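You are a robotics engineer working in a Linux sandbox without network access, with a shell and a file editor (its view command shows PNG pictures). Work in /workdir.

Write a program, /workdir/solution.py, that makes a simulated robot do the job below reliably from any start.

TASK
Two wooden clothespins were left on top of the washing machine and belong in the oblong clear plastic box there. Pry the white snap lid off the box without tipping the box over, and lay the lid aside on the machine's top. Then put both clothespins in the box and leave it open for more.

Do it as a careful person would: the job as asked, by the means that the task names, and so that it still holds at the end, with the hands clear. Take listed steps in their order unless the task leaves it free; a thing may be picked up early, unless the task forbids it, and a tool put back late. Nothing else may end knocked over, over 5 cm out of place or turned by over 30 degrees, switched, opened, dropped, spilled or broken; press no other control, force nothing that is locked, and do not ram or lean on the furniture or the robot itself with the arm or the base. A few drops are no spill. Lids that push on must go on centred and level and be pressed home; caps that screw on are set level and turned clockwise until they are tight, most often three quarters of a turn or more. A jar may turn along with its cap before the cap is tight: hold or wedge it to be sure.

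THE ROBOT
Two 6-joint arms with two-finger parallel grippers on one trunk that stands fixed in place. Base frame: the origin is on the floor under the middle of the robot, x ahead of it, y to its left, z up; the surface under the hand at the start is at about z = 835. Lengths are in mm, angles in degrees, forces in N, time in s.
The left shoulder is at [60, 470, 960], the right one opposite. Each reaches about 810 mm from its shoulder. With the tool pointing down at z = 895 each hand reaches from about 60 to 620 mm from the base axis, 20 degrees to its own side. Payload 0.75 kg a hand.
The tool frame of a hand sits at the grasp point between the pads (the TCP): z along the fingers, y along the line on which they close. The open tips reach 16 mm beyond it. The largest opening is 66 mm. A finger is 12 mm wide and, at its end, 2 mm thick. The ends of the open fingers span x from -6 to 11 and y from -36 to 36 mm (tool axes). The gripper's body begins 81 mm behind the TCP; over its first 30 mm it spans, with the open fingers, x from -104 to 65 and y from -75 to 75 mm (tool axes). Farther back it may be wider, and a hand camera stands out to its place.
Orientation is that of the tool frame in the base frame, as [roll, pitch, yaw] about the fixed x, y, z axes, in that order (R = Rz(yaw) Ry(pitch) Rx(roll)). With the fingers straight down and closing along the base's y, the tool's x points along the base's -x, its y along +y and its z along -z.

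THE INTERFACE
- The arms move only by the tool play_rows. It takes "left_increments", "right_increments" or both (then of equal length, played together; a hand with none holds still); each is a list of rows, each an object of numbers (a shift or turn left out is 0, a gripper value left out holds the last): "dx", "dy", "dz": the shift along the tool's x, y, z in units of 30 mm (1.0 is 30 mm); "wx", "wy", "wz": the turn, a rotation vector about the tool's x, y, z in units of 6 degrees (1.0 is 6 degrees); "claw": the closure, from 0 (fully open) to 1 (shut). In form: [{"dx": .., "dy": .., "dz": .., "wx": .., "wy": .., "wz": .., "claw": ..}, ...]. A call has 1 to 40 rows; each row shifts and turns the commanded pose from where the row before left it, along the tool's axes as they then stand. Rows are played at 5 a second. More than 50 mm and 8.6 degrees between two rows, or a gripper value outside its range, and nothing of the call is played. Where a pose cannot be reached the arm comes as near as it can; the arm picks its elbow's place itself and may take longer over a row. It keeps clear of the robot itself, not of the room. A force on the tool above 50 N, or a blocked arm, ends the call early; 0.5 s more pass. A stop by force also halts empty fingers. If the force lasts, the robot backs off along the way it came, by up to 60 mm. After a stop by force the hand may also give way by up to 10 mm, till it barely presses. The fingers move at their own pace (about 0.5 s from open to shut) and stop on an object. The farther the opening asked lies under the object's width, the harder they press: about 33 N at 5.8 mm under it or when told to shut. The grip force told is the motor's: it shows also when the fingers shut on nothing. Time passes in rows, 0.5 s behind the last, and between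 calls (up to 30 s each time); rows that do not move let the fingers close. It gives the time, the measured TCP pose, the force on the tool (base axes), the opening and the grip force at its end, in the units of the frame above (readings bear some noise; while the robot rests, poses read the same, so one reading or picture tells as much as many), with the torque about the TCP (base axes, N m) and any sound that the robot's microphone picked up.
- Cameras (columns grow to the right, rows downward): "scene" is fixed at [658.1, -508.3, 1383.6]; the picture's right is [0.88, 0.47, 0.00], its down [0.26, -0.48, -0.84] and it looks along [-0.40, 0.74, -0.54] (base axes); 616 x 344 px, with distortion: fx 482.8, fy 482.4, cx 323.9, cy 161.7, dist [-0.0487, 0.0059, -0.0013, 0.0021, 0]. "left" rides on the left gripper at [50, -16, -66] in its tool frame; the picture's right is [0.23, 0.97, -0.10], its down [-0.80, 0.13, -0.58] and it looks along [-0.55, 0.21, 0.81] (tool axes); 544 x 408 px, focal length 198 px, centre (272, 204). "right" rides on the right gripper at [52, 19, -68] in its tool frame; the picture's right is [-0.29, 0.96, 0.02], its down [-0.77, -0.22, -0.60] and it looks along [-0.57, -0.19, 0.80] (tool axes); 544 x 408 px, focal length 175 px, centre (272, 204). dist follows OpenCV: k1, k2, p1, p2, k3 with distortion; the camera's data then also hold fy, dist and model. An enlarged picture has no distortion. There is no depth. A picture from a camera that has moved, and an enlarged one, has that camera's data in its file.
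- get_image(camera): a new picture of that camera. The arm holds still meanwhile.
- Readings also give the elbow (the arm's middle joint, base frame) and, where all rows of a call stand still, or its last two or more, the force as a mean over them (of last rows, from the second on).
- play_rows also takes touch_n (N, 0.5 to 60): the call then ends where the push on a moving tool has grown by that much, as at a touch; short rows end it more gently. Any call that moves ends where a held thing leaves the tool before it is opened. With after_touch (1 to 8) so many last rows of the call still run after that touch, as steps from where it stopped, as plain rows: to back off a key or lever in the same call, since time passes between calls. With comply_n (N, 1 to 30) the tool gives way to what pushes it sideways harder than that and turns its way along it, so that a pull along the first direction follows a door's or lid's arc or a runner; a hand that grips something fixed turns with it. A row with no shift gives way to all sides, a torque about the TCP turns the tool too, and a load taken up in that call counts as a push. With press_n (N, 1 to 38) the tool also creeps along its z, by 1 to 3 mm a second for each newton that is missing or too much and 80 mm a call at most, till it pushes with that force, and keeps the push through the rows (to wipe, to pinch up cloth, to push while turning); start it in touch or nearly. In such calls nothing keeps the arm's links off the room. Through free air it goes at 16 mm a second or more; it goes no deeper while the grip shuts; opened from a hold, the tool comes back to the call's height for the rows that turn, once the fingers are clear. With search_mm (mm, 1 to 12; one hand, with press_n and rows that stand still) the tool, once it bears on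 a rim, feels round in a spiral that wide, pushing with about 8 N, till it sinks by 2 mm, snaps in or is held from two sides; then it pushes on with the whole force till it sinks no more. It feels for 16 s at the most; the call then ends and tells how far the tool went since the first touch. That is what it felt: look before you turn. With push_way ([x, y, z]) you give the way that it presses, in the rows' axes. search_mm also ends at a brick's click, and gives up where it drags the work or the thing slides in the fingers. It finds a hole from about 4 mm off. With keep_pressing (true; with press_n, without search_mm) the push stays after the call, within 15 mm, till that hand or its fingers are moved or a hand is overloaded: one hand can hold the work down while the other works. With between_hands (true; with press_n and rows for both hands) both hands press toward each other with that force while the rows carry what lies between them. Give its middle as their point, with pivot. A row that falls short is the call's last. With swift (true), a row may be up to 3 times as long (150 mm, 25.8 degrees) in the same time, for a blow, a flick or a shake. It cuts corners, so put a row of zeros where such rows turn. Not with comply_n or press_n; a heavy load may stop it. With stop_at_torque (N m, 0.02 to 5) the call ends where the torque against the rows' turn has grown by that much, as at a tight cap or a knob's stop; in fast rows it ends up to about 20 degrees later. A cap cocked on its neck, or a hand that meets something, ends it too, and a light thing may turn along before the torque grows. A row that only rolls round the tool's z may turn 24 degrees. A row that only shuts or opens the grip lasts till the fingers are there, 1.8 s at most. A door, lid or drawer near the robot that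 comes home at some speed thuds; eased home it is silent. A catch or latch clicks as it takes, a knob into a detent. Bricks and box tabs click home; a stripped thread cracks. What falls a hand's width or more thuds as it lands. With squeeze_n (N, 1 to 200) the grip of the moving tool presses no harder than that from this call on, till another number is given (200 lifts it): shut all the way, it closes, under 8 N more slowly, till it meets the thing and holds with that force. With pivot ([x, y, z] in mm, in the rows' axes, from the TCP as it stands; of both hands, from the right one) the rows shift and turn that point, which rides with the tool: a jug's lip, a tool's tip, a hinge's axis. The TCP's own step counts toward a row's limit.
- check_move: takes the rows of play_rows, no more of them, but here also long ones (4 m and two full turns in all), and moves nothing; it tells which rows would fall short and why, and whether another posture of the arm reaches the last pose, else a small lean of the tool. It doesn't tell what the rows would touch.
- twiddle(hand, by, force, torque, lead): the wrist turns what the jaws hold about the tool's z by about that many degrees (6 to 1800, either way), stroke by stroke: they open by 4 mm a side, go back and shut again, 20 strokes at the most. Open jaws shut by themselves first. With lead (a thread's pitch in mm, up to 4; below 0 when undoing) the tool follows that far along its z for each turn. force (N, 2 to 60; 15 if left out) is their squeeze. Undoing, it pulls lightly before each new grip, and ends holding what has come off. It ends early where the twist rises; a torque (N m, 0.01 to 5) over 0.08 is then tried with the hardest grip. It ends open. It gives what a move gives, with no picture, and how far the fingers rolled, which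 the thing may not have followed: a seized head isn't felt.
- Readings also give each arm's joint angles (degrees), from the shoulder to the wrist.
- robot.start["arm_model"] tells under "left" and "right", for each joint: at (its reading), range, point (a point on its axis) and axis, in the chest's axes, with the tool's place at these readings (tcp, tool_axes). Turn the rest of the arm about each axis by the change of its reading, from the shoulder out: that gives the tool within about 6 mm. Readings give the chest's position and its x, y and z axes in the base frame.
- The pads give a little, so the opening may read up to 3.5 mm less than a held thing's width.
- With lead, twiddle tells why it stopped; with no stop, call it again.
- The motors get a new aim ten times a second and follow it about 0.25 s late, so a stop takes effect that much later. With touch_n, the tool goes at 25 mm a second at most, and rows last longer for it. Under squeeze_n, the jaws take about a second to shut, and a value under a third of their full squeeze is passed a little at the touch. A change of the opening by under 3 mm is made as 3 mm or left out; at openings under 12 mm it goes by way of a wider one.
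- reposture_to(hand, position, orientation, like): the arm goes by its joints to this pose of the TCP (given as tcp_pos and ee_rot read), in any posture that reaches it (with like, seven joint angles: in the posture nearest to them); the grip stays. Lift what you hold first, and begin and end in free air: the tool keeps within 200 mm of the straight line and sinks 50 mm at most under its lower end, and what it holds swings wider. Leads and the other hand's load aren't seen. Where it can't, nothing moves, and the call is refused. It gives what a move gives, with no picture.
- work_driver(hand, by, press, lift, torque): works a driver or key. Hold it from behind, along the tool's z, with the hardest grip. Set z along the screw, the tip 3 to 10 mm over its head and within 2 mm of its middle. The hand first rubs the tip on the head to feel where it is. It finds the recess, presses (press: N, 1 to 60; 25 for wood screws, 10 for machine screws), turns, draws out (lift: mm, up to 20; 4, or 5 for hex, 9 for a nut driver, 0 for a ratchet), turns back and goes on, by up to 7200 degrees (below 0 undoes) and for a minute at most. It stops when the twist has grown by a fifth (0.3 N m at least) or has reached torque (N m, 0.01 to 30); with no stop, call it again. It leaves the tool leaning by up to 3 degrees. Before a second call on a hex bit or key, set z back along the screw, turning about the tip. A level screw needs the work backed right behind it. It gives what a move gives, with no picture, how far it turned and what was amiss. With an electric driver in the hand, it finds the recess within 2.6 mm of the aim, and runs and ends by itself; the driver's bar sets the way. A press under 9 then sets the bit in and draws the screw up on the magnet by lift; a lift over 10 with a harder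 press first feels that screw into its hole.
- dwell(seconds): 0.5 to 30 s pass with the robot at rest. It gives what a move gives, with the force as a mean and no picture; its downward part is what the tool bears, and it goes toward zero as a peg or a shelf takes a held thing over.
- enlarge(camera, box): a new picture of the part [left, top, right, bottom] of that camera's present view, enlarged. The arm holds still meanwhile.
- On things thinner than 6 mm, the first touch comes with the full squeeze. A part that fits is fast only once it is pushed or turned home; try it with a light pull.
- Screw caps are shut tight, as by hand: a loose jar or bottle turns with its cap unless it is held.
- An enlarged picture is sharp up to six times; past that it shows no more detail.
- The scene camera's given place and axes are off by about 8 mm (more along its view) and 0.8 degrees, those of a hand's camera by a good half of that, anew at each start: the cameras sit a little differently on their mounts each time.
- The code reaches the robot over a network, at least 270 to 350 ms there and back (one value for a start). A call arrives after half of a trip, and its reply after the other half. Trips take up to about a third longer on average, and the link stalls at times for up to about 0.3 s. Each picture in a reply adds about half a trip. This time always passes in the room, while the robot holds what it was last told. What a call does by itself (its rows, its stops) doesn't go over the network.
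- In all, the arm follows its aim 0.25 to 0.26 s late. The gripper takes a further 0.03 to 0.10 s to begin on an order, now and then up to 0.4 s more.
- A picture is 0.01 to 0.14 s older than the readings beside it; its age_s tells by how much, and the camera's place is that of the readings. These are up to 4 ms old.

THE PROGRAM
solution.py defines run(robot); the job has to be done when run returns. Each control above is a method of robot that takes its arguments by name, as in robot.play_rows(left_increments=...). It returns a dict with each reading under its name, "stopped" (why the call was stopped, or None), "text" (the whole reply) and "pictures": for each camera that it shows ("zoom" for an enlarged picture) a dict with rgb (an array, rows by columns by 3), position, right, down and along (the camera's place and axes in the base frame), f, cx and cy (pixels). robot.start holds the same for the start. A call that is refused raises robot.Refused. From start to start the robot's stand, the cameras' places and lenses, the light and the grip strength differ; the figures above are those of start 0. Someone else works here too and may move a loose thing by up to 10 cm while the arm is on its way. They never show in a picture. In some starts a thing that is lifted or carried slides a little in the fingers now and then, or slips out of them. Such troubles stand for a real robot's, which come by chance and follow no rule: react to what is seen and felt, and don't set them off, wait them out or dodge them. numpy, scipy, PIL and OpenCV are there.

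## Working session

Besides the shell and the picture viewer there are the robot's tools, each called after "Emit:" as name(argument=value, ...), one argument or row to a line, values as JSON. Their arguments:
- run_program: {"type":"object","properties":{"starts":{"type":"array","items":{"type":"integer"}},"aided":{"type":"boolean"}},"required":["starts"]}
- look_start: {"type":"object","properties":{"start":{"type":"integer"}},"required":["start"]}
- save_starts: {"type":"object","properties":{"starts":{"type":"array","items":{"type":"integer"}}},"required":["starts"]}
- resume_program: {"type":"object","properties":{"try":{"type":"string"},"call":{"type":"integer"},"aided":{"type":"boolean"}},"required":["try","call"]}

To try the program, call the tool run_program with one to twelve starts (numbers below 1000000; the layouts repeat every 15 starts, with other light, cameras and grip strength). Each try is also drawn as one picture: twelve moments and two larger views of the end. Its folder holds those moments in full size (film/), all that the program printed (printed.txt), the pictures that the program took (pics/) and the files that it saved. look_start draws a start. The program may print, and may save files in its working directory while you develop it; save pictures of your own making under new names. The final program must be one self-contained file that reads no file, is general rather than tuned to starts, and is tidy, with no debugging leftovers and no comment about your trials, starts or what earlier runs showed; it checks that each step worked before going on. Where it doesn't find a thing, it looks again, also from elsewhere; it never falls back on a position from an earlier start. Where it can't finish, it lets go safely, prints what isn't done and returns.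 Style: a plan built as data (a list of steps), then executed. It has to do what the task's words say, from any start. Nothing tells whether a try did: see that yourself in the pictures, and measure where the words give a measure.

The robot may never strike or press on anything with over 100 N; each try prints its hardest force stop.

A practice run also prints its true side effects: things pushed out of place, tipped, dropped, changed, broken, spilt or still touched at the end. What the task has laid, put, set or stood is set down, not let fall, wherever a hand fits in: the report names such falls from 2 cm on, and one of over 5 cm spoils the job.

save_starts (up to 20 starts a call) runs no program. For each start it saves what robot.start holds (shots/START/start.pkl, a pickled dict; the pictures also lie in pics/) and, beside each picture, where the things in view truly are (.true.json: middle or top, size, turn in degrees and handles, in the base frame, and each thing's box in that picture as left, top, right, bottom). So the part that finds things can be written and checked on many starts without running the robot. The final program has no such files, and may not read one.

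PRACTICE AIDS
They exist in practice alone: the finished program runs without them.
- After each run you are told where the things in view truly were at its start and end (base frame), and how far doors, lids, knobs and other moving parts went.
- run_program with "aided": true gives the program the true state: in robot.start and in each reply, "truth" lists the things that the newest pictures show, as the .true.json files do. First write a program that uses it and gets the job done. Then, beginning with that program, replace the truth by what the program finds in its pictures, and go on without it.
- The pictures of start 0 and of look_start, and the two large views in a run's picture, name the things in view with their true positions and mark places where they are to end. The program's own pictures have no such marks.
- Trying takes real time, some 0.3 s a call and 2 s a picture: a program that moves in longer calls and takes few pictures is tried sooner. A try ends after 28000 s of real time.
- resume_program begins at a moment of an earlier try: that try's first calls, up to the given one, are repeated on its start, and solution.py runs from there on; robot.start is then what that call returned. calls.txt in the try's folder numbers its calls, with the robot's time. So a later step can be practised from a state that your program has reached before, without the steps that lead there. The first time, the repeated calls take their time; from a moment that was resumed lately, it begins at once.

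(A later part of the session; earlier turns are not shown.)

Emit:
run_program(
  starts=[300,301,302,303,304,305,307,308,309,310,312,313],
)

```text
start 300: the program ran to its end; ended at 218 s after 101 calls; force stops 0; side effects: none; picture: runs/032_start300/film.png
truly, at the start (base frame, mm): food box middle [416.0, -8.0, 877.0], turned 96.0 degrees; wooden clothespin middle [438.0, 168.0, 854.0], turned 96.0 degrees; wooden clothespin middle [534.0, 173.0, 854.0], turned -161.0 degrees; lid middle [416.0, -8.0, 906.0], turned 96.0 degrees; washing machine program dial middle [290.0, 4.0, 773.0], turned to -0.0 degrees (shut 0.0, open 315.0); washing machine power button middle [314.0, -149.0, 757.0], slid to -0.0 (shut 0.0, open 2.0); washing machine soap drawer middle [362.0, 193.0, 766.0], slid to 0.0 (shut 0.0, open 200.0); washing machine start button middle [325.0, -254.0, 757.0], slid to -0.0 (shut 0.0, open 2.0)
truly, at the end (base frame, mm): food box middle [416.0, -9.0, 877.0], turned 94.0 degrees; wooden clothespin middle [420.0, -25.0, 858.0], turned 95.0 degrees; food box top [416.0, -9.0, 851.0], turned 94.0 degrees; wooden clothespin middle [418.0, -17.0, 871.0], turned 96.0 degrees; washing machine start button middle [325.0, -254.0, 757.0], slid to -0.0 (shut 0.0, open 2.0); washing machine soap drawer middle [362.0, 193.0, 766.0], slid to 0.0 (shut 0.0, open 200.0); washing machine power button middle [314.0, -149.0, 757.0], slid to -0.0 (shut 0.0, open 2.0); washing machine program dial middle [290.0, 4.0, 773.0], turned to -0.0 degrees (shut 0.0, open 315.0); lid middle [552.0, -74.0, 865.0], turned 95.0 degrees
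truly, parts that move: washing machine program dial turns from 0 (shut) to 315 (open) degrees: -0 at the start, -0 to -0 on the way, -0 at the end; washing machine power button slides from 0 (shut) to 2 (open) mm: -0 at the start, -0 to -0 on the way, -0 at the end; washing machine soap drawer slides from 0 (shut) to 200 (open) mm: 0 at the start, 0 to 0 on the way, 0 at the end; washing machine start button slides from 0 (shut) to 2 (open) mm: -0 at the start, -0 to -0 on the way, -0 at the end
Done: the lid lies aside and both clothespins are in the open box.

start 301: the program ran to its end; ended at 194 s after 92 calls; force stops 0; side effects: none; picture: runs/032_start301/film.png
truly, at the start (base frame, mm): food box middle [438.0, -64.0, 872.0], turned 93.0 degrees; wooden clothespin middle [470.0, 110.0, 850.0], turned 93.0 degrees; wooden clothespin middle [559.0, 108.0, 850.0], turned -176.0 degrees; lid middle [438.0, -64.0, 900.0], turned 93.0 degrees; washing machine soap drawer middle [395.0, 140.0, 762.0], slid to 0.0 (shut 0.0, open 200.0); washing machine program dial middle [313.0, -45.0, 769.0], turned to -0.0 degrees (shut 0.0, open 315.0); washing machine power button middle [329.0, -199.0, 753.0], slid to -0.0 (shut 0.0, open 2.0); tumble dryer start button middle [283.0, 324.0, 753.0], slid to -0.0 (shut 0.0, open 2.0); washing machine start button middle [334.0, -304.0, 753.0], slid to -0.0 (shut 0.0, open 2.0)
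truly, at the end (base frame, mm): food box middle [433.0, -60.0, 872.0], turned 91.0 degrees; wooden clothespin middle [446.0, -58.0, 853.0], turned 84.0 degrees; food box top [433.0, -60.0, 847.0], turned 91.0 degrees; wooden clothespin middle [421.0, -60.0, 853.0], turned 90.0 degrees; washing machine power button middle [329.0, -199.0, 753.0], slid to -0.0 (shut 0.0, open 2.0); washing machine start button middle [334.0, -304.0, 753.0], slid to -0.0 (shut 0.0, open 2.0); washing machine soap drawer middle [395.0, 140.0, 762.0], slid to 0.0 (shut 0.0, open 200.0); washing machine program dial middle [313.0, -45.0, 769.0], turned to -0.0 degrees (shut 0.0, open 315.0); lid middle [558.0, -74.0, 860.0], turned 92.0 degrees
truly, parts that move: washing machine soap drawer slides from 0 (shut) to 200 (open) mm: 0 at the start, 0 to 0 on the way, 0 at the end; washing machine program dial turns from 0 (shut) to 315 (open) degrees: -0 at the start, -0 to -0 on the way, -0 at the end; washing machine power button slides from 0 (shut) to 2 (open) mm: -0 at the start, -0 to -0 on the way, -0 at the end; tumble dryer start button slides from 0 (shut) to 2 (open) mm: -0 at the start, -0 to -0 on the way, -0 at the end; washing machine start button slides from 0 (shut) to 2 (open) mm: -0 at the start, -0 to -0 on the way, -0 at the end; washing machine drum turns from 0 (shut) to 120 (open) degrees: -0 at the start, -0 to -0 on the way, -0 at the end
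Done: the lid lies aside and both clothespins are in the open box.

start 302: the program ran to its end; ended at 196 s after 82 calls; force stops 0; side effects: none; picture: runs/032_start302/film.png
truly, at the start (base frame, mm): food box middle [434.0, -131.0, 887.0], turned 85.0 degrees; wooden clothespin middle [488.0, 38.0, 864.0], turned 85.0 degrees; wooden clothespin middle [573.0, 15.0, 864.0], turned -179.0 degrees; lid middle [434.0, -131.0, 915.0], turned 85.0 degrees; washing machine soap drawer middle [418.0, 77.0, 777.0], slid to 0.0 (shut 0.0, open 200.0); washing machine program dial middle [312.0, -96.0, 784.0], turned to -0.0 degrees (shut 0.0, open 315.0); washing machine power button middle [308.0, -251.0, 768.0], slid to -0.0 (shut 0.0, open 2.0); washing machine start button middle [300.0, -356.0, 768.0], slid to -0.0 (shut 0.0, open 2.0)
truly, at the end (base frame, mm): food box middle [435.0, -130.0, 887.0], turned 84.0 degrees; wooden clothespin middle [488.0, 38.0, 864.0], turned 85.0 degrees; food box top [435.0, -130.0, 861.0], turned 84.0 degrees; wooden clothespin middle [573.0, 15.0, 864.0], turned -179.0 degrees; washing machine power button middle [308.0, -251.0, 768.0], slid to -0.0 (shut 0.0, open 2.0); tumble dryer start button middle [330.0, 274.0, 768.0], slid to -0.0 (shut 0.0, open 2.0); washing machine start button middle [300.0, -356.0, 768.0], slid to -0.0 (shut 0.0, open 2.0); washing machine program dial middle [312.0, -96.0, 784.0], turned to -0.0 degrees (shut 0.0, open 315.0); lid middle [557.0, -175.0, 875.0], turned 85.0 degrees; washing machine soap drawer middle [418.0, 77.0, 777.0], slid to 0.0 (shut 0.0, open 200.0); tumble dryer program dial middle [343.0, 534.0, 784.0], turned to -0.0 degrees (shut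 0.0, open 315.0)
truly, parts that move: washing machine soap drawer slides from 0 (shut) to 200 (open) mm: 0 at the start, 0 to 0 on the way, 0 at the end; washing machine program dial turns from 0 (shut) to 315 (open) degrees: -0 at the start, -0 to -0 on the way, -0 at the end; washing machine power button slides from 0 (shut) to 2 (open) mm: -0 at the start, -0 to -0 on the way, -0 at the end; washing machine start button slides from 0 (shut) to 2 (open) mm: -0 at the start, -0 to -0 on the way, -0 at the end; tumble dryer start button slides from 0 (shut) to 2 (open) mm: -0 at the start, -0 to -0 on the way, -0 at the end; tumble dryer program dial turns from 0 (shut) to 315 (open) degrees: -0 at the start, -0 to -0 on the way, -0 at the end; tumble dryer power button slides from 0 (shut) to 2 (open) mm: -0 at the start, -0 to -0 on the way, -0 at the end
Could not set the fingers down around the clothespin: the hand does not reach it.
Could not set the fingers down around the clothespin: the fingertips do not land where they should.
Could not set the fingers down around the clothespin: the hand's camera does not see it where it was.
Could not set the fingers down around the clothespin: the hand's camera does not see it where it was.
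Could not set the fingers down around the clothespin: the hand's camera does not see it where it was.
Not done: first clothespin in the box; second clothespin in the box.

start 303: the program ran to its end; ended at 194 s after 89 calls; force stops 0; side effects: none; picture: runs/032_start303/film.png
truly, at the start (base frame, mm): food box middle [430.0, -175.0, 885.0], turned 84.0 degrees; wooden clothespin middle [487.0, -8.0, 862.0], turned 84.0 degrees; wooden clothespin middle [584.0, -25.0, 862.0], turned 179.0 degrees; lid middle [430.0, -175.0, 914.0], turned 84.0 degrees; hand towel middle [613.0, 461.0, 867.0], its own corners [[742.0, 346.0, 858.0], [745.0, 354.0, 865.0], [749.0, 361.0, 871.0], [728.0, 347.0, 875.0]], 26% lying open; tumble dryer program dial middle [352.0, 491.0, 782.0], turned to -0.0 degrees (shut 0.0, open 315.0); tumble dryer power button middle [344.0, 336.0, 766.0], slid to -0.0 (shut 0.0, open 2.0); washing machine program dial middle [308.0, -138.0, 782.0], turned to -0.0 degrees (shut 0.0, open 315.0); tumble dryer water tank middle [453.0, 665.0, 774.0], slid to 0.0 (shut 0.0, open 200.0); tumble dryer start button middle [334.0, 231.0, 766.0], slid to -0.0 (shut 0.0, open 2.0); white vinegar bottle middle [748.0, -391.0, 962.0], turned -142.0 degrees
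truly, at the end (base frame, mm): food box middle [431.0, -167.0, 885.0], turned 85.0 degrees; wooden clothespin middle [433.0, -151.0, 866.0], turned 82.0 degrees; food box top [431.0, -167.0, 859.0], turned 85.0 degrees; wooden clothespin middle [430.0, -167.0, 880.0], turned -98.0 degrees; washing machine power button middle [301.0, -293.0, 766.0], slid to -0.0 (shut 0.0, open 2.0); washing machine program dial middle [308.0, -138.0, 782.0], turned to -0.0 degrees (shut 0.0, open 315.0); tumble dryer start button middle [334.0, 231.0, 766.0], slid to -0.0 (shut 0.0, open 2.0); tumble dryer power button middle [344.0, 336.0, 766.0], slid to -0.0 (shut 0.0, open 2.0); washing machine start button middle [290.0, -398.0, 766.0], slid to -0.0 (shut 0.0, open 2.0); lid middle [541.0, -311.0, 874.0], turned 85.0 degrees; tumble dryer program dial middle [352.0, 491.0, 782.0], turned to -0.0 degrees (shut 0.0, open 315.0); washing machine soap drawer middle [418.0, 32.0, 775.0], slid to 0.0 (shut 0.0, open 200.0)
truly, parts that move: tumble dryer program dial turns from 0 (shut) to 315 (open) degrees: -0 at the start, -0 to -0 on the way, -0 at the end; tumble dryer power button slides from 0 (shut) to 2 (open) mm: -0 at the start, -0 to -0 on the way, -0 at the end; washing machine program dial turns from 0 (shut) to 315 (open) degrees: -0 at the start, -0 to -0 on the way, -0 at the end; tumble dryer water tank slides from 0 (shut) to 200 (open) mm: 0 at the start, 0 to 0 on the way, 0 at the end; tumble dryer start button slides from 0 (shut) to 2 (open) mm: -0 at the start, -0 to -0 on the way, -0 at the end; washing machine power button slides from 0 (shut) to 2 (open) mm: -0 at the start, -0 to -0 on the way, -0 at the end; washing machine start button slides from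 0 (shut) to 2 (open) mm: -0 at the start, -0 to -0 on the way, -0 at the end; washing machine soap drawer slides from 0 (shut) to 200 (open) mm: 0 at the start, 0 to 0 on the way, 0 at the end
Done: the lid lies aside and both clothespins are in the open box.

start 304: the program ran to its end; ended at 450 s after 209 calls; force stops 0; side effects: none; picture: runs/032_start304/film.png
truly, at the start (base frame, mm): food box middle [402.0, -52.0, 873.0], turned 85.0 degrees; wooden clothespin middle [458.0, 116.0, 851.0], turned 85.0 degrees; wooden clothespin middle [538.0, 118.0, 851.0], turned 178.0 degrees; lid middle [402.0, -52.0, 900.0], turned 85.0 degrees; washing machine program dial middle [281.0, -15.0, 771.0], turned to -0.0 degrees (shut 0.0, open 315.0); washing machine power button middle [274.0, -170.0, 755.0], slid to -0.0 (shut 0.0, open 2.0); washing machine soap drawer middle [389.0, 156.0, 764.0], slid to 0.0 (shut 0.0, open 200.0); washing machine start button middle [264.0, -275.0, 755.0], slid to -0.0 (shut 0.0, open 2.0)
truly, at the end (base frame, mm): food box middle [405.0, -56.0, 873.0], turned 85.0 degrees; wooden clothespin middle [406.0, -71.0, 855.0], turned 91.0 degrees; food box top [405.0, -56.0, 848.0], turned 85.0 degrees; wooden clothespin middle [404.0, -63.0, 868.0], turned 90.0 degrees; washing machine start button middle [264.0, -275.0, 755.0], slid to -0.0 (shut 0.0, open 2.0); washing machine power button middle [274.0, -170.0, 755.0], slid to -0.0 (shut 0.0, open 2.0); washing machine soap drawer middle [389.0, 156.0, 764.0], slid to 0.0 (shut 0.0, open 200.0); lid middle [521.0, -122.0, 862.0], turned 84.0 degrees; washing machine program dial middle [281.0, -15.0, 771.0], turned to -0.0 degrees (shut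 0.0, open 315.0)
truly, parts that move: washing machine program dial turns from 0 (shut) to 315 (open) degrees: -0 at the start, -0 to -0 on the way, -0 at the end; washing machine power button slides from 0 (shut) to 2 (open) mm: -0 at the start, -0 to -0 on the way, -0 at the end; washing machine soap drawer slides from 0 (shut) to 200 (open) mm: 0 at the start, 0 to 0 on the way, 0 at the end; washing machine start button slides from 0 (shut) to 2 (open) mm: -0 at the start, -0 to -0 on the way, -0 at the end; tumble dryer program dial turns from 0 (shut) to 315 (open) degrees: -0 at the start, -0 to -0 on the way, -0 at the end
Could not carry the clothespin over the box: a move ended early (stopped in row 6 (left hand): the held thing left the tool; the commanded pose is now the measured one).
Could not set the fingers down around the clothespin: the hand's camera does not see it where it was.
Could not set the fingers down around the clothespin: the hand's camera does not see it where it was.
Could not see the clothespin lie in the box: the box shows no more wood than before.
Could not set the fingers down around the clothespin: the hand's camera does not see it where it was.
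Could not set the fingers down around the clothespin: the hand's camera does not see it where it was.
Not done: second clothespin in the box.

start 305: the program ran to its end; ended at 225 s after 112 calls; force stops 0; side effects: none; picture: runs/032_start305/film.png
truly, at the start (base frame, mm): food box middle [466.0, -48.0, 873.0], turned 91.0 degrees; wooden clothespin middle [502.0, 125.0, 851.0], turned 91.0 degrees; wooden clothespin middle [598.0, 135.0, 851.0], turned -159.0 degrees; lid middle [466.0, -48.0, 900.0], turned 91.0 degrees; washing machine program dial middle [341.0, -25.0, 771.0], turned to -0.0 degrees (shut 0.0, open 315.0); washing machine soap drawer middle [429.0, 157.0, 764.0], slid to 0.0 (shut 0.0, open 200.0); washing machine power button middle [352.0, -180.0, 755.0], slid to -0.0 (shut 0.0, open 2.0); washing machine start button middle [354.0, -285.0, 755.0], slid to -0.0 (shut 0.0, open 2.0)
truly, at the end (base frame, mm): food box middle [462.0, -48.0, 873.0], turned 92.0 degrees; wooden clothespin middle [463.0, -64.0, 855.0], turned 93.0 degrees; food box top [462.0, -48.0, 849.0], turned 92.0 degrees; wooden clothespin middle [483.0, -51.0, 855.0], turned 91.0 degrees; washing machine start button middle [354.0, -285.0, 755.0], slid to -0.0 (shut 0.0, open 2.0); washing machine power button middle [352.0, -180.0, 755.0], slid to -0.0 (shut 0.0, open 2.0); washing machine soap drawer middle [429.0, 157.0, 764.0], slid to 0.0 (shut 0.0, open 200.0); washing machine program dial middle [341.0, -25.0, 771.0], turned to -0.0 degrees (shut 0.0, open 315.0); lid middle [596.0, -101.0, 862.0], turned 91.0 degrees
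truly, parts that move: washing machine program dial turns from 0 (shut) to 315 (open) degrees: -0 at the start, -0 to -0 on the way, -0 at the end; washing machine soap drawer slides from 0 (shut) to 200 (open) mm: 0 at the start, 0 to 0 on the way, 0 at the end; washing machine power button slides from 0 (shut) to 2 (open) mm: -0 at the start, -0 to -0 on the way, -0 at the end; washing machine start button slides from 0 (shut) to 2 (open) mm: -0 at the start, -0 to -0 on the way, -0 at the end; tumble dryer start button slides from 0 (shut) to 2 (open) mm: -0 at the start, -0 to -0 on the way, -0 at the end; tumble dryer program dial turns from 0 (shut) to 315 (open) degrees: -0 at the start, -0 to -0 on the way, -0 at the end
Done: the lid lies aside and both clothespins are in the open box.

start 307: the program ran to its end; ended at 192 s after 89 calls; force stops 0; side effects: none; picture: runs/032_start307/film.png
truly, at the start (base frame, mm): food box middle [421.0, -63.0, 880.0], turned 90.0 degrees; wooden clothespin middle [463.0, 109.0, 857.0], turned 90.0 degrees; wooden clothespin middle [562.0, 110.0, 857.0], turned 168.0 degrees; lid middle [421.0, -63.0, 909.0], turned 90.0 degrees; washing machine power button middle [304.0, -192.0, 761.0], slid to -0.0 (shut 0.0, open 2.0); washing machine program dial middle [297.0, -37.0, 777.0], turned to -0.0 degrees (shut 0.0, open 315.0); washing machine start button middle [303.0, -297.0, 761.0], slid to -0.0 (shut 0.0, open 2.0); washing machine soap drawer middle [390.0, 143.0, 770.0], slid to 0.0 (shut 0.0, open 200.0)
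truly, at the end (base frame, mm): food box middle [422.0, -68.0, 880.0], turned 90.0 degrees; wooden clothespin middle [429.0, -78.0, 861.0], turned 105.0 degrees; food box top [422.0, -68.0, 854.0], turned 90.0 degrees; wooden clothespin middle [425.0, -75.0, 874.0], turned 98.0 degrees; washing machine start button middle [303.0, -297.0, 761.0], slid to -0.0 (shut 0.0, open 2.0); washing machine power button middle [304.0, -192.0, 761.0], slid to -0.0 (shut 0.0, open 2.0); washing machine soap drawer middle [390.0, 143.0, 770.0], slid to 0.0 (shut 0.0, open 200.0); washing machine program dial middle [297.0, -37.0, 777.0], turned to -0.0 degrees (shut 0.0, open 315.0); lid middle [552.0, -60.0, 868.0], turned 89.0 degrees
truly, parts that move: washing machine power button slides from 0 (shut) to 2 (open) mm: -0 at the start, -0 to -0 on the way, -0 at the end; washing machine program dial turns from 0 (shut) to 315 (open) degrees: -0 at the start, -0 to -0 on the way, -0 at the end; washing machine start button slides from 0 (shut) to 2 (open) mm: -0 at the start, -0 to -0 on the way, -0 at the end; washing machine soap drawer slides from 0 (shut) to 200 (open) mm: 0 at the start, 0 to 0 on the way, 0 at the end; tumble dryer start button slides from 0 (shut) to 2 (open) mm: -0 at the start, -0 to -0 on the way, -0 at the end
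Done: the lid lies aside and both clothespins are in the open box.

start 308: the program ran to its end; ended at 225 s after 104 calls; force stops 0; side effects: none; picture: runs/032_start308/film.png
truly, at the start (base frame, mm): food box middle [406.0, 41.0, 883.0], turned 97.0 degrees; wooden clothespin middle [425.0, 217.0, 861.0], turned 97.0 degrees; wooden clothespin middle [519.0, 212.0, 861.0], turned 167.0 degrees; lid middle [406.0, 41.0, 910.0], turned 97.0 degrees; washing machine program dial middle [279.0, 51.0, 781.0], turned to -0.0 degrees (shut 0.0, open 315.0); washing machine soap drawer middle [349.0, 241.0, 774.0], slid to 0.0 (shut 0.0, open 200.0); washing machine power button middle [306.0, -102.0, 765.0], slid to -0.0 (shut 0.0, open 2.0); washing machine start button middle [318.0, -206.0, 765.0], slid to -0.0 (shut 0.0, open 2.0); pillar candle middle [713.0, 99.0, 891.0], turned 52.0 degrees
truly, at the end (base frame, mm): food box middle [403.0, 36.0, 883.0], turned 96.0 degrees; wooden clothespin middle [390.0, 37.0, 865.0], turned 87.0 degrees; food box top [403.0, 36.0, 858.0], turned 96.0 degrees; wooden clothespin middle [417.0, 41.0, 865.0], turned 100.0 degrees; washing machine start button middle [318.0, -206.0, 765.0], slid to -0.0 (shut 0.0, open 2.0); washing machine soap drawer middle [349.0, 241.0, 774.0], slid to 0.0 (shut 0.0, open 200.0); washing machine power button middle [306.0, -102.0, 765.0], slid to -0.0 (shut 0.0, open 2.0); washing machine program dial middle [279.0, 51.0, 781.0], turned to -0.0 degrees (shut 0.0, open 315.0); lid middle [536.0, 3.0, 872.0], turned 96.0 degrees
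truly, parts that move: washing machine program dial turns from 0 (shut) to 315 (open) degrees: -0 at the start, -0 to -0 on the way, -0 at the end; washing machine soap drawer slides from 0 (shut) to 200 (open) mm: 0 at the start, 0 to 0 on the way, 0 at the end; washing machine power button slides from 0 (shut) to 2 (open) mm: -0 at the start, -0 to -0 on the way, -0 at the end; washing machine start button slides from 0 (shut) to 2 (open) mm: -0 at the start, -0 to -0 on the way, -0 at the end; tumble dryer program dial turns from 0 (shut) to 315 (open) degrees: -0 at the start, -0 to -0 on the way, -0 at the end
Done: the lid lies aside and both clothespins are in the open box.

start 309: the program ran to its end; ended at 327 s after 173 calls; force stops 0; side effects: none; picture: runs/032_start309/film.png
truly, at the start (base frame, mm): food box middle [439.0, -59.0, 887.0], turned 91.0 degrees; wooden clothespin middle [475.0, 115.0, 864.0], turned 91.0 degrees; wooden clothespin middle [569.0, 109.0, 864.0], turned -166.0 degrees; lid middle [439.0, -59.0, 916.0], turned 91.0 degrees; washing machine program dial middle [314.0, -37.0, 784.0], turned to -0.0 degrees (shut 0.0, open 315.0); washing machine power button middle [326.0, -191.0, 768.0], slid to -0.0 (shut 0.0, open 2.0); washing machine soap drawer middle [401.0, 146.0, 777.0], slid to 0.0 (shut 0.0, open 200.0); washing machine start button middle [329.0, -296.0, 768.0], slid to -0.0 (shut 0.0, open 2.0); tumble dryer start button middle [293.0, 333.0, 768.0], slid to -0.0 (shut 0.0, open 2.0)
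truly, at the end (base frame, mm): food box middle [433.0, -59.0, 887.0], turned 90.0 degrees; wooden clothespin middle [432.0, -64.0, 868.0], turned 88.0 degrees; food box top [433.0, -59.0, 862.0], turned 90.0 degrees; wooden clothespin middle [447.0, -57.0, 868.0], turned 87.0 degrees; washing machine power button middle [326.0, -191.0, 768.0], slid to -0.0 (shut 0.0, open 2.0); washing machine start button middle [329.0, -296.0, 768.0], slid to -0.0 (shut 0.0, open 2.0); washing machine soap drawer middle [401.0, 146.0, 777.0], slid to 0.0 (shut 0.0, open 200.0); washing machine program dial middle [314.0, -37.0, 784.0], turned to -0.0 degrees (shut 0.0, open 315.0); lid middle [566.0, -117.0, 876.0], turned 90.0 degrees
truly, parts that move: washing machine program dial turns from 0 (shut) to 315 (open) degrees: -0 at the start, -0 to -0 on the way, -0 at the end; washing machine power button slides from 0 (shut) to 2 (open) mm: -0 at the start, -0 to -0 on the way, -0 at the end; washing machine soap drawer slides from 0 (shut) to 200 (open) mm: 0 at the start, 0 to 0 on the way, 0 at the end; washing machine start button slides from 0 (shut) to 2 (open) mm: -0 at the start, -0 to -0 on the way, -0 at the end; tumble dryer start button slides from 0 (shut) to 2 (open) mm: -0 at the start, -0 to -0 on the way, -0 at the end
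Could not pick the clothespin up: a move ended early (stopped in row 5 (left hand): the held thing left the tool; the commanded pose is now the measured one).
Done: the lid lies aside and both clothespins are in the open box.

start 310: the program ran to its end; ended at 291 s after 149 calls; force stops 0; side effects: none; picture: runs/032_start310/film.png
truly, at the start (base frame, mm): food box middle [454.0, -101.0, 874.0], turned 86.0 degrees; wooden clothespin middle [508.0, 68.0, 852.0], turned 86.0 degrees; wooden clothespin middle [605.0, 56.0, 852.0], turned -176.0 degrees; lid middle [454.0, -101.0, 902.0], turned 86.0 degrees; washing machine program dial middle [332.0, -66.0, 772.0], turned to -0.0 degrees (shut 0.0, open 315.0); washing machine soap drawer middle [438.0, 106.0, 765.0], slid to 0.0 (shut 0.0, open 200.0); washing machine power button middle [328.0, -221.0, 756.0], slid to -0.0 (shut 0.0, open 2.0); tumble dryer start button middle [349.0, 303.0, 756.0], slid to -0.0 (shut 0.0, open 2.0)
truly, at the end (base frame, mm): food box middle [446.0, -103.0, 874.0], turned 88.0 degrees; wooden clothespin middle [468.0, -106.0, 856.0], turned 85.0 degrees; food box top [446.0, -103.0, 849.0], turned 88.0 degrees; wooden clothespin middle [470.0, -106.0, 869.0], turned 92.0 degrees; washing machine power button middle [328.0, -221.0, 756.0], slid to -0.0 (shut 0.0, open 2.0); washing machine program dial middle [332.0, -66.0, 772.0], turned to -0.0 degrees (shut 0.0, open 315.0); washing machine soap drawer middle [438.0, 106.0, 765.0], slid to 0.0 (shut 0.0, open 200.0); lid middle [583.0, -105.0, 863.0], turned 71.0 degrees
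truly, parts that move: washing machine program dial turns from 0 (shut) to 315 (open) degrees: -0 at the start, -0 to -0 on the way, -0 at the end; washing machine soap drawer slides from 0 (shut) to 200 (open) mm: 0 at the start, 0 to 0 on the way, 0 at the end; washing machine power button slides from 0 (shut) to 2 (open) mm: -0 at the start, -0 to -0 on the way, -0 at the end; tumble dryer start button slides from 0 (shut) to 2 (open) mm: -0 at the start, -0 to -0 on the way, -0 at the end; washing machine start button slides from 0 (shut) to 2 (open) mm: -0 at the start, -0 to -0 on the way, -0 at the end; washing machine drum turns from 0 (shut) to 120 (open) degrees: -0 at the start, -0 to -0 on the way, -0 at the end
Could not set the fingers down around the clothespin: the hand's camera does not see it where it was.
Could not pick the clothespin up: the fingers do not hold the clothespin.
Done: the lid lies aside and both clothespins are in the open box.

start 312: the program ran to its end; ended at 146 s after 31 calls; force stops 0; side effects: none; picture: runs/032_start312/film.png
truly, at the start (base frame, mm): food box middle [480.0, -64.0, 880.0], turned 93.0 degrees; wooden clothespin middle [510.0, 111.0, 858.0], turned 93.0 degrees; wooden clothespin middle [605.0, 119.0, 858.0], turned -166.0 degrees; lid middle [480.0, -64.0, 908.0], turned 93.0 degrees; washing machine program dial middle [355.0, -46.0, 778.0], turned to -0.0 degrees (shut 0.0, open 315.0); washing machine soap drawer middle [436.0, 140.0, 771.0], slid to 0.0 (shut 0.0, open 200.0); tumble dryer start button middle [321.0, 323.0, 762.0], slid to -0.0 (shut 0.0, open 2.0); washing machine start button middle [378.0, -305.0, 762.0], slid to -0.0 (shut 0.0, open 2.0)
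truly, at the end (base frame, mm): food box middle [480.0, -64.0, 880.0], turned 93.0 degrees; wooden clothespin middle [510.0, 111.0, 858.0], turned 93.0 degrees; wooden clothespin middle [605.0, 119.0, 858.0], turned -166.0 degrees; washing machine power button middle [372.0, -200.0, 762.0], slid to -0.0 (shut 0.0, open 2.0); lid middle [480.0, -64.0, 908.0], turned 93.0 degrees; washing machine start button middle [378.0, -305.0, 762.0], slid to -0.0 (shut 0.0, open 2.0); washing machine program dial middle [355.0, -46.0, 778.0], turned to -0.0 degrees (shut 0.0, open 315.0); washing machine soap drawer middle [436.0, 140.0, 771.0], slid to 0.0 (shut 0.0, open 200.0)
truly, parts that move: washing machine program dial turns from 0 (shut) to 315 (open) degrees: -0 at the start, -0 to -0 on the way, -0 at the end; washing machine soap drawer slides from 0 (shut) to 200 (open) mm: 0 at the start, 0 to 0 on the way, 0 at the end; tumble dryer start button slides from 0 (shut) to 2 (open) mm: -0 at the start, -0 to -0 on the way, -0 at the end; washing machine start button slides from 0 (shut) to 2 (open) mm: -0 at the start, -0 to -0 on the way, -0 at the end; washing machine power button slides from 0 (shut) to 2 (open) mm: -0 at the start, -0 to -0 on the way, -0 at the end
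Could not bring the hands to the box's ends: the left hand's camera does not see it where it was.
Could not bring the hands to the box's ends: the left hand's camera does not see it where it was.
Could not bring the hands to the box's ends: the left hand's camera does not see it where it was.
Could not bring the hands to the box's ends: the left hand's camera does not see it where it was.
Could not bring the hands to the box's ends: the left hand's camera does not see it where it was.
Not done: lid pried loose; lid laid aside; first clothespin in the box; second clothespin in the box.

start 313: the program ran to its end; ended at 224 s after 98 calls; force stops 0; side effects: none; picture: runs/032_start313/film.png
truly, at the start (base frame, mm): food box middle [461.0, -64.0, 875.0], turned 96.0 degrees; wooden clothespin middle [482.0, 112.0, 853.0], turned 96.0 degrees; wooden clothespin middle [580.0, 114.0, 853.0], turned 173.0 degrees; lid middle [461.0, -64.0, 903.0], turned 96.0 degrees; washing machine program dial middle [335.0, -53.0, 773.0], turned to -0.0 degrees (shut 0.0, open 315.0); washing machine soap drawer middle [405.0, 136.0, 766.0], slid to 0.0 (shut 0.0, open 200.0); washing machine power button middle [360.0, -206.0, 757.0], slid to -0.0 (shut 0.0, open 2.0); washing machine start button middle [372.0, -311.0, 757.0], slid to -0.0 (shut 0.0, open 2.0); tumble dryer start button middle [281.0, 313.0, 757.0], slid to -0.0 (shut 0.0, open 2.0)
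truly, at the end (base frame, mm): food box middle [458.0, -61.0, 875.0], turned 98.0 degrees; wooden clothespin middle [465.0, -77.0, 857.0], turned 101.0 degrees; food box top [458.0, -61.0, 850.0], turned 98.0 degrees; wooden clothespin middle [459.0, -68.0, 869.0], turned 95.0 degrees; washing machine power button middle [360.0, -206.0, 757.0], slid to -0.0 (shut 0.0, open 2.0); washing machine start button middle [372.0, -311.0, 757.0], slid to -0.0 (shut 0.0, open 2.0); washing machine soap drawer middle [405.0, 136.0, 766.0], slid to 0.0 (shut 0.0, open 200.0); washing machine program dial middle [335.0, -53.0, 773.0], turned to -0.0 degrees (shut 0.0, open 315.0); tumble dryer program dial middle [244.0, 571.0, 773.0], turned to -0.0 degrees (shut 0.0, open 315.0)
truly, parts that move: washing machine program dial turns from 0 (shut) to 315 (open) degrees: -0 at the start, -0 to -0 on the way, -0 at the end; washing machine soap drawer slides from 0 (shut) to 200 (open) mm: 0 at the start, 0 to 0 on the way, 0 at the end; washing machine power button slides from 0 (shut) to 2 (open) mm: -0 at the start, -0 to -0 on the way, -0 at the end; washing machine start button slides from 0 (shut) to 2 (open) mm: -0 at the start, -0 to -0 on the way, -0 at the end; tumble dryer start button slides from 0 (shut) to 2 (open) mm: -0 at the start, -0 to -0 on the way, -0 at the end; washing machine drum turns from 0 (shut) to 120 (open) degrees: -0 at the start, -0 to -0 on the way, -0 at the end; tumble dryer program dial turns from 0 (shut) to 315 (open) degrees: -0 at the start, -0 to -0 on the way, -0 at the end
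Could not set the fingers down around the clothespin: the hand's camera does not see it where it was.
Done: the lid lies aside and both clothespins are in the open box.
```

```bash
cd /workdir; cat runs/032_start302/printed.txt; cat runs/032_start312/printed.txt; cat runs/032_start304/printed.txt; ls runs/032_start302 runs/032_start312 runs/032_start312/pics; wc -l src/*.py
```

```text
Could not set the fingers down around the clothespin: the hand does not reach it.
Could not set the fingers down around the clothespin: the fingertips do not land where they should.
Could not set the fingers down around the clothespin: the hand's camera does not see it where it was.
Could not set the fingers down around the clothespin: the hand's camera does not see it where it was.
Could not set the fingers down around the clothespin: the hand's camera does not see it where it was.
Not done: first clothespin in the box; second clothespin in the box.
Could not bring the hands to the box's ends: the left hand's camera does not see it where it was.
Could not bring the hands to the box's ends: the left hand's camera does not see it where it was.
Could not bring the hands to the box's ends: the left hand's camera does not see it where it was.
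Could not bring the hands to the box's ends: the left hand's camera does not see it where it was.
Could not bring the hands to the box's ends: the left hand's camera does not see it where it was.
Not done: lid pried loose; lid laid aside; first clothespin in the box; second clothespin in the box.
Could not carry the clothespin over the box: a move ended early (stopped in row 6 (left hand): the held thing left the tool; the commanded pose is now the measured one).
Could not set the fingers down around the clothespin: the hand's camera does not see it where it was.
Could not set the fingers down around the clothespin: the hand's camera does not see it where it was.
Could not see the clothespin lie in the box: the box shows no more wood than before.
Could not set the fingers down around the clothespin: the hand's camera does not see it where it was.
Could not set the fingers down around the clothespin: the hand's camera does not see it where it was.
Not done: second clothespin in the box.
runs/032_start302:
calls.txt
film
film.png
pics
printed.txt
solution.py

runs/032_start312:
calls.txt
film
film.png
pics
printed.txt
solution.py

runs/032_start312/pics:
000_left.json
000_left.png
000_right.json
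000_right.png
000_scene.json
000_scene.png
001_zoom.json
001_zoom.png
002_zoom.json
002_zoom.png
003_zoom.json
003_zoom.png
006_zoom.json
006_zoom.png
007_zoom.json
007_zoom.png
010_zoom.json
010_zoom.png
016_zoom.json
016_zoom.png
019_zoom.json
019_zoom.png
024_zoom.json
024_zoom.png
027_zoom.json
027_zoom.png
032_zoom.json
032_zoom.png
035_zoom.json
035_zoom.png
040_zoom.json
040_zoom.png
043_zoom.json
043_zoom.png
  298 src/a_motion.py
  248 src/b_vision.py
   98 src/c_shapes.py
   69 src/d_camera.py
   90 src/e_planner.py
  534 src/f_job.py
   71 src/g_plan.py
 1408 total
```

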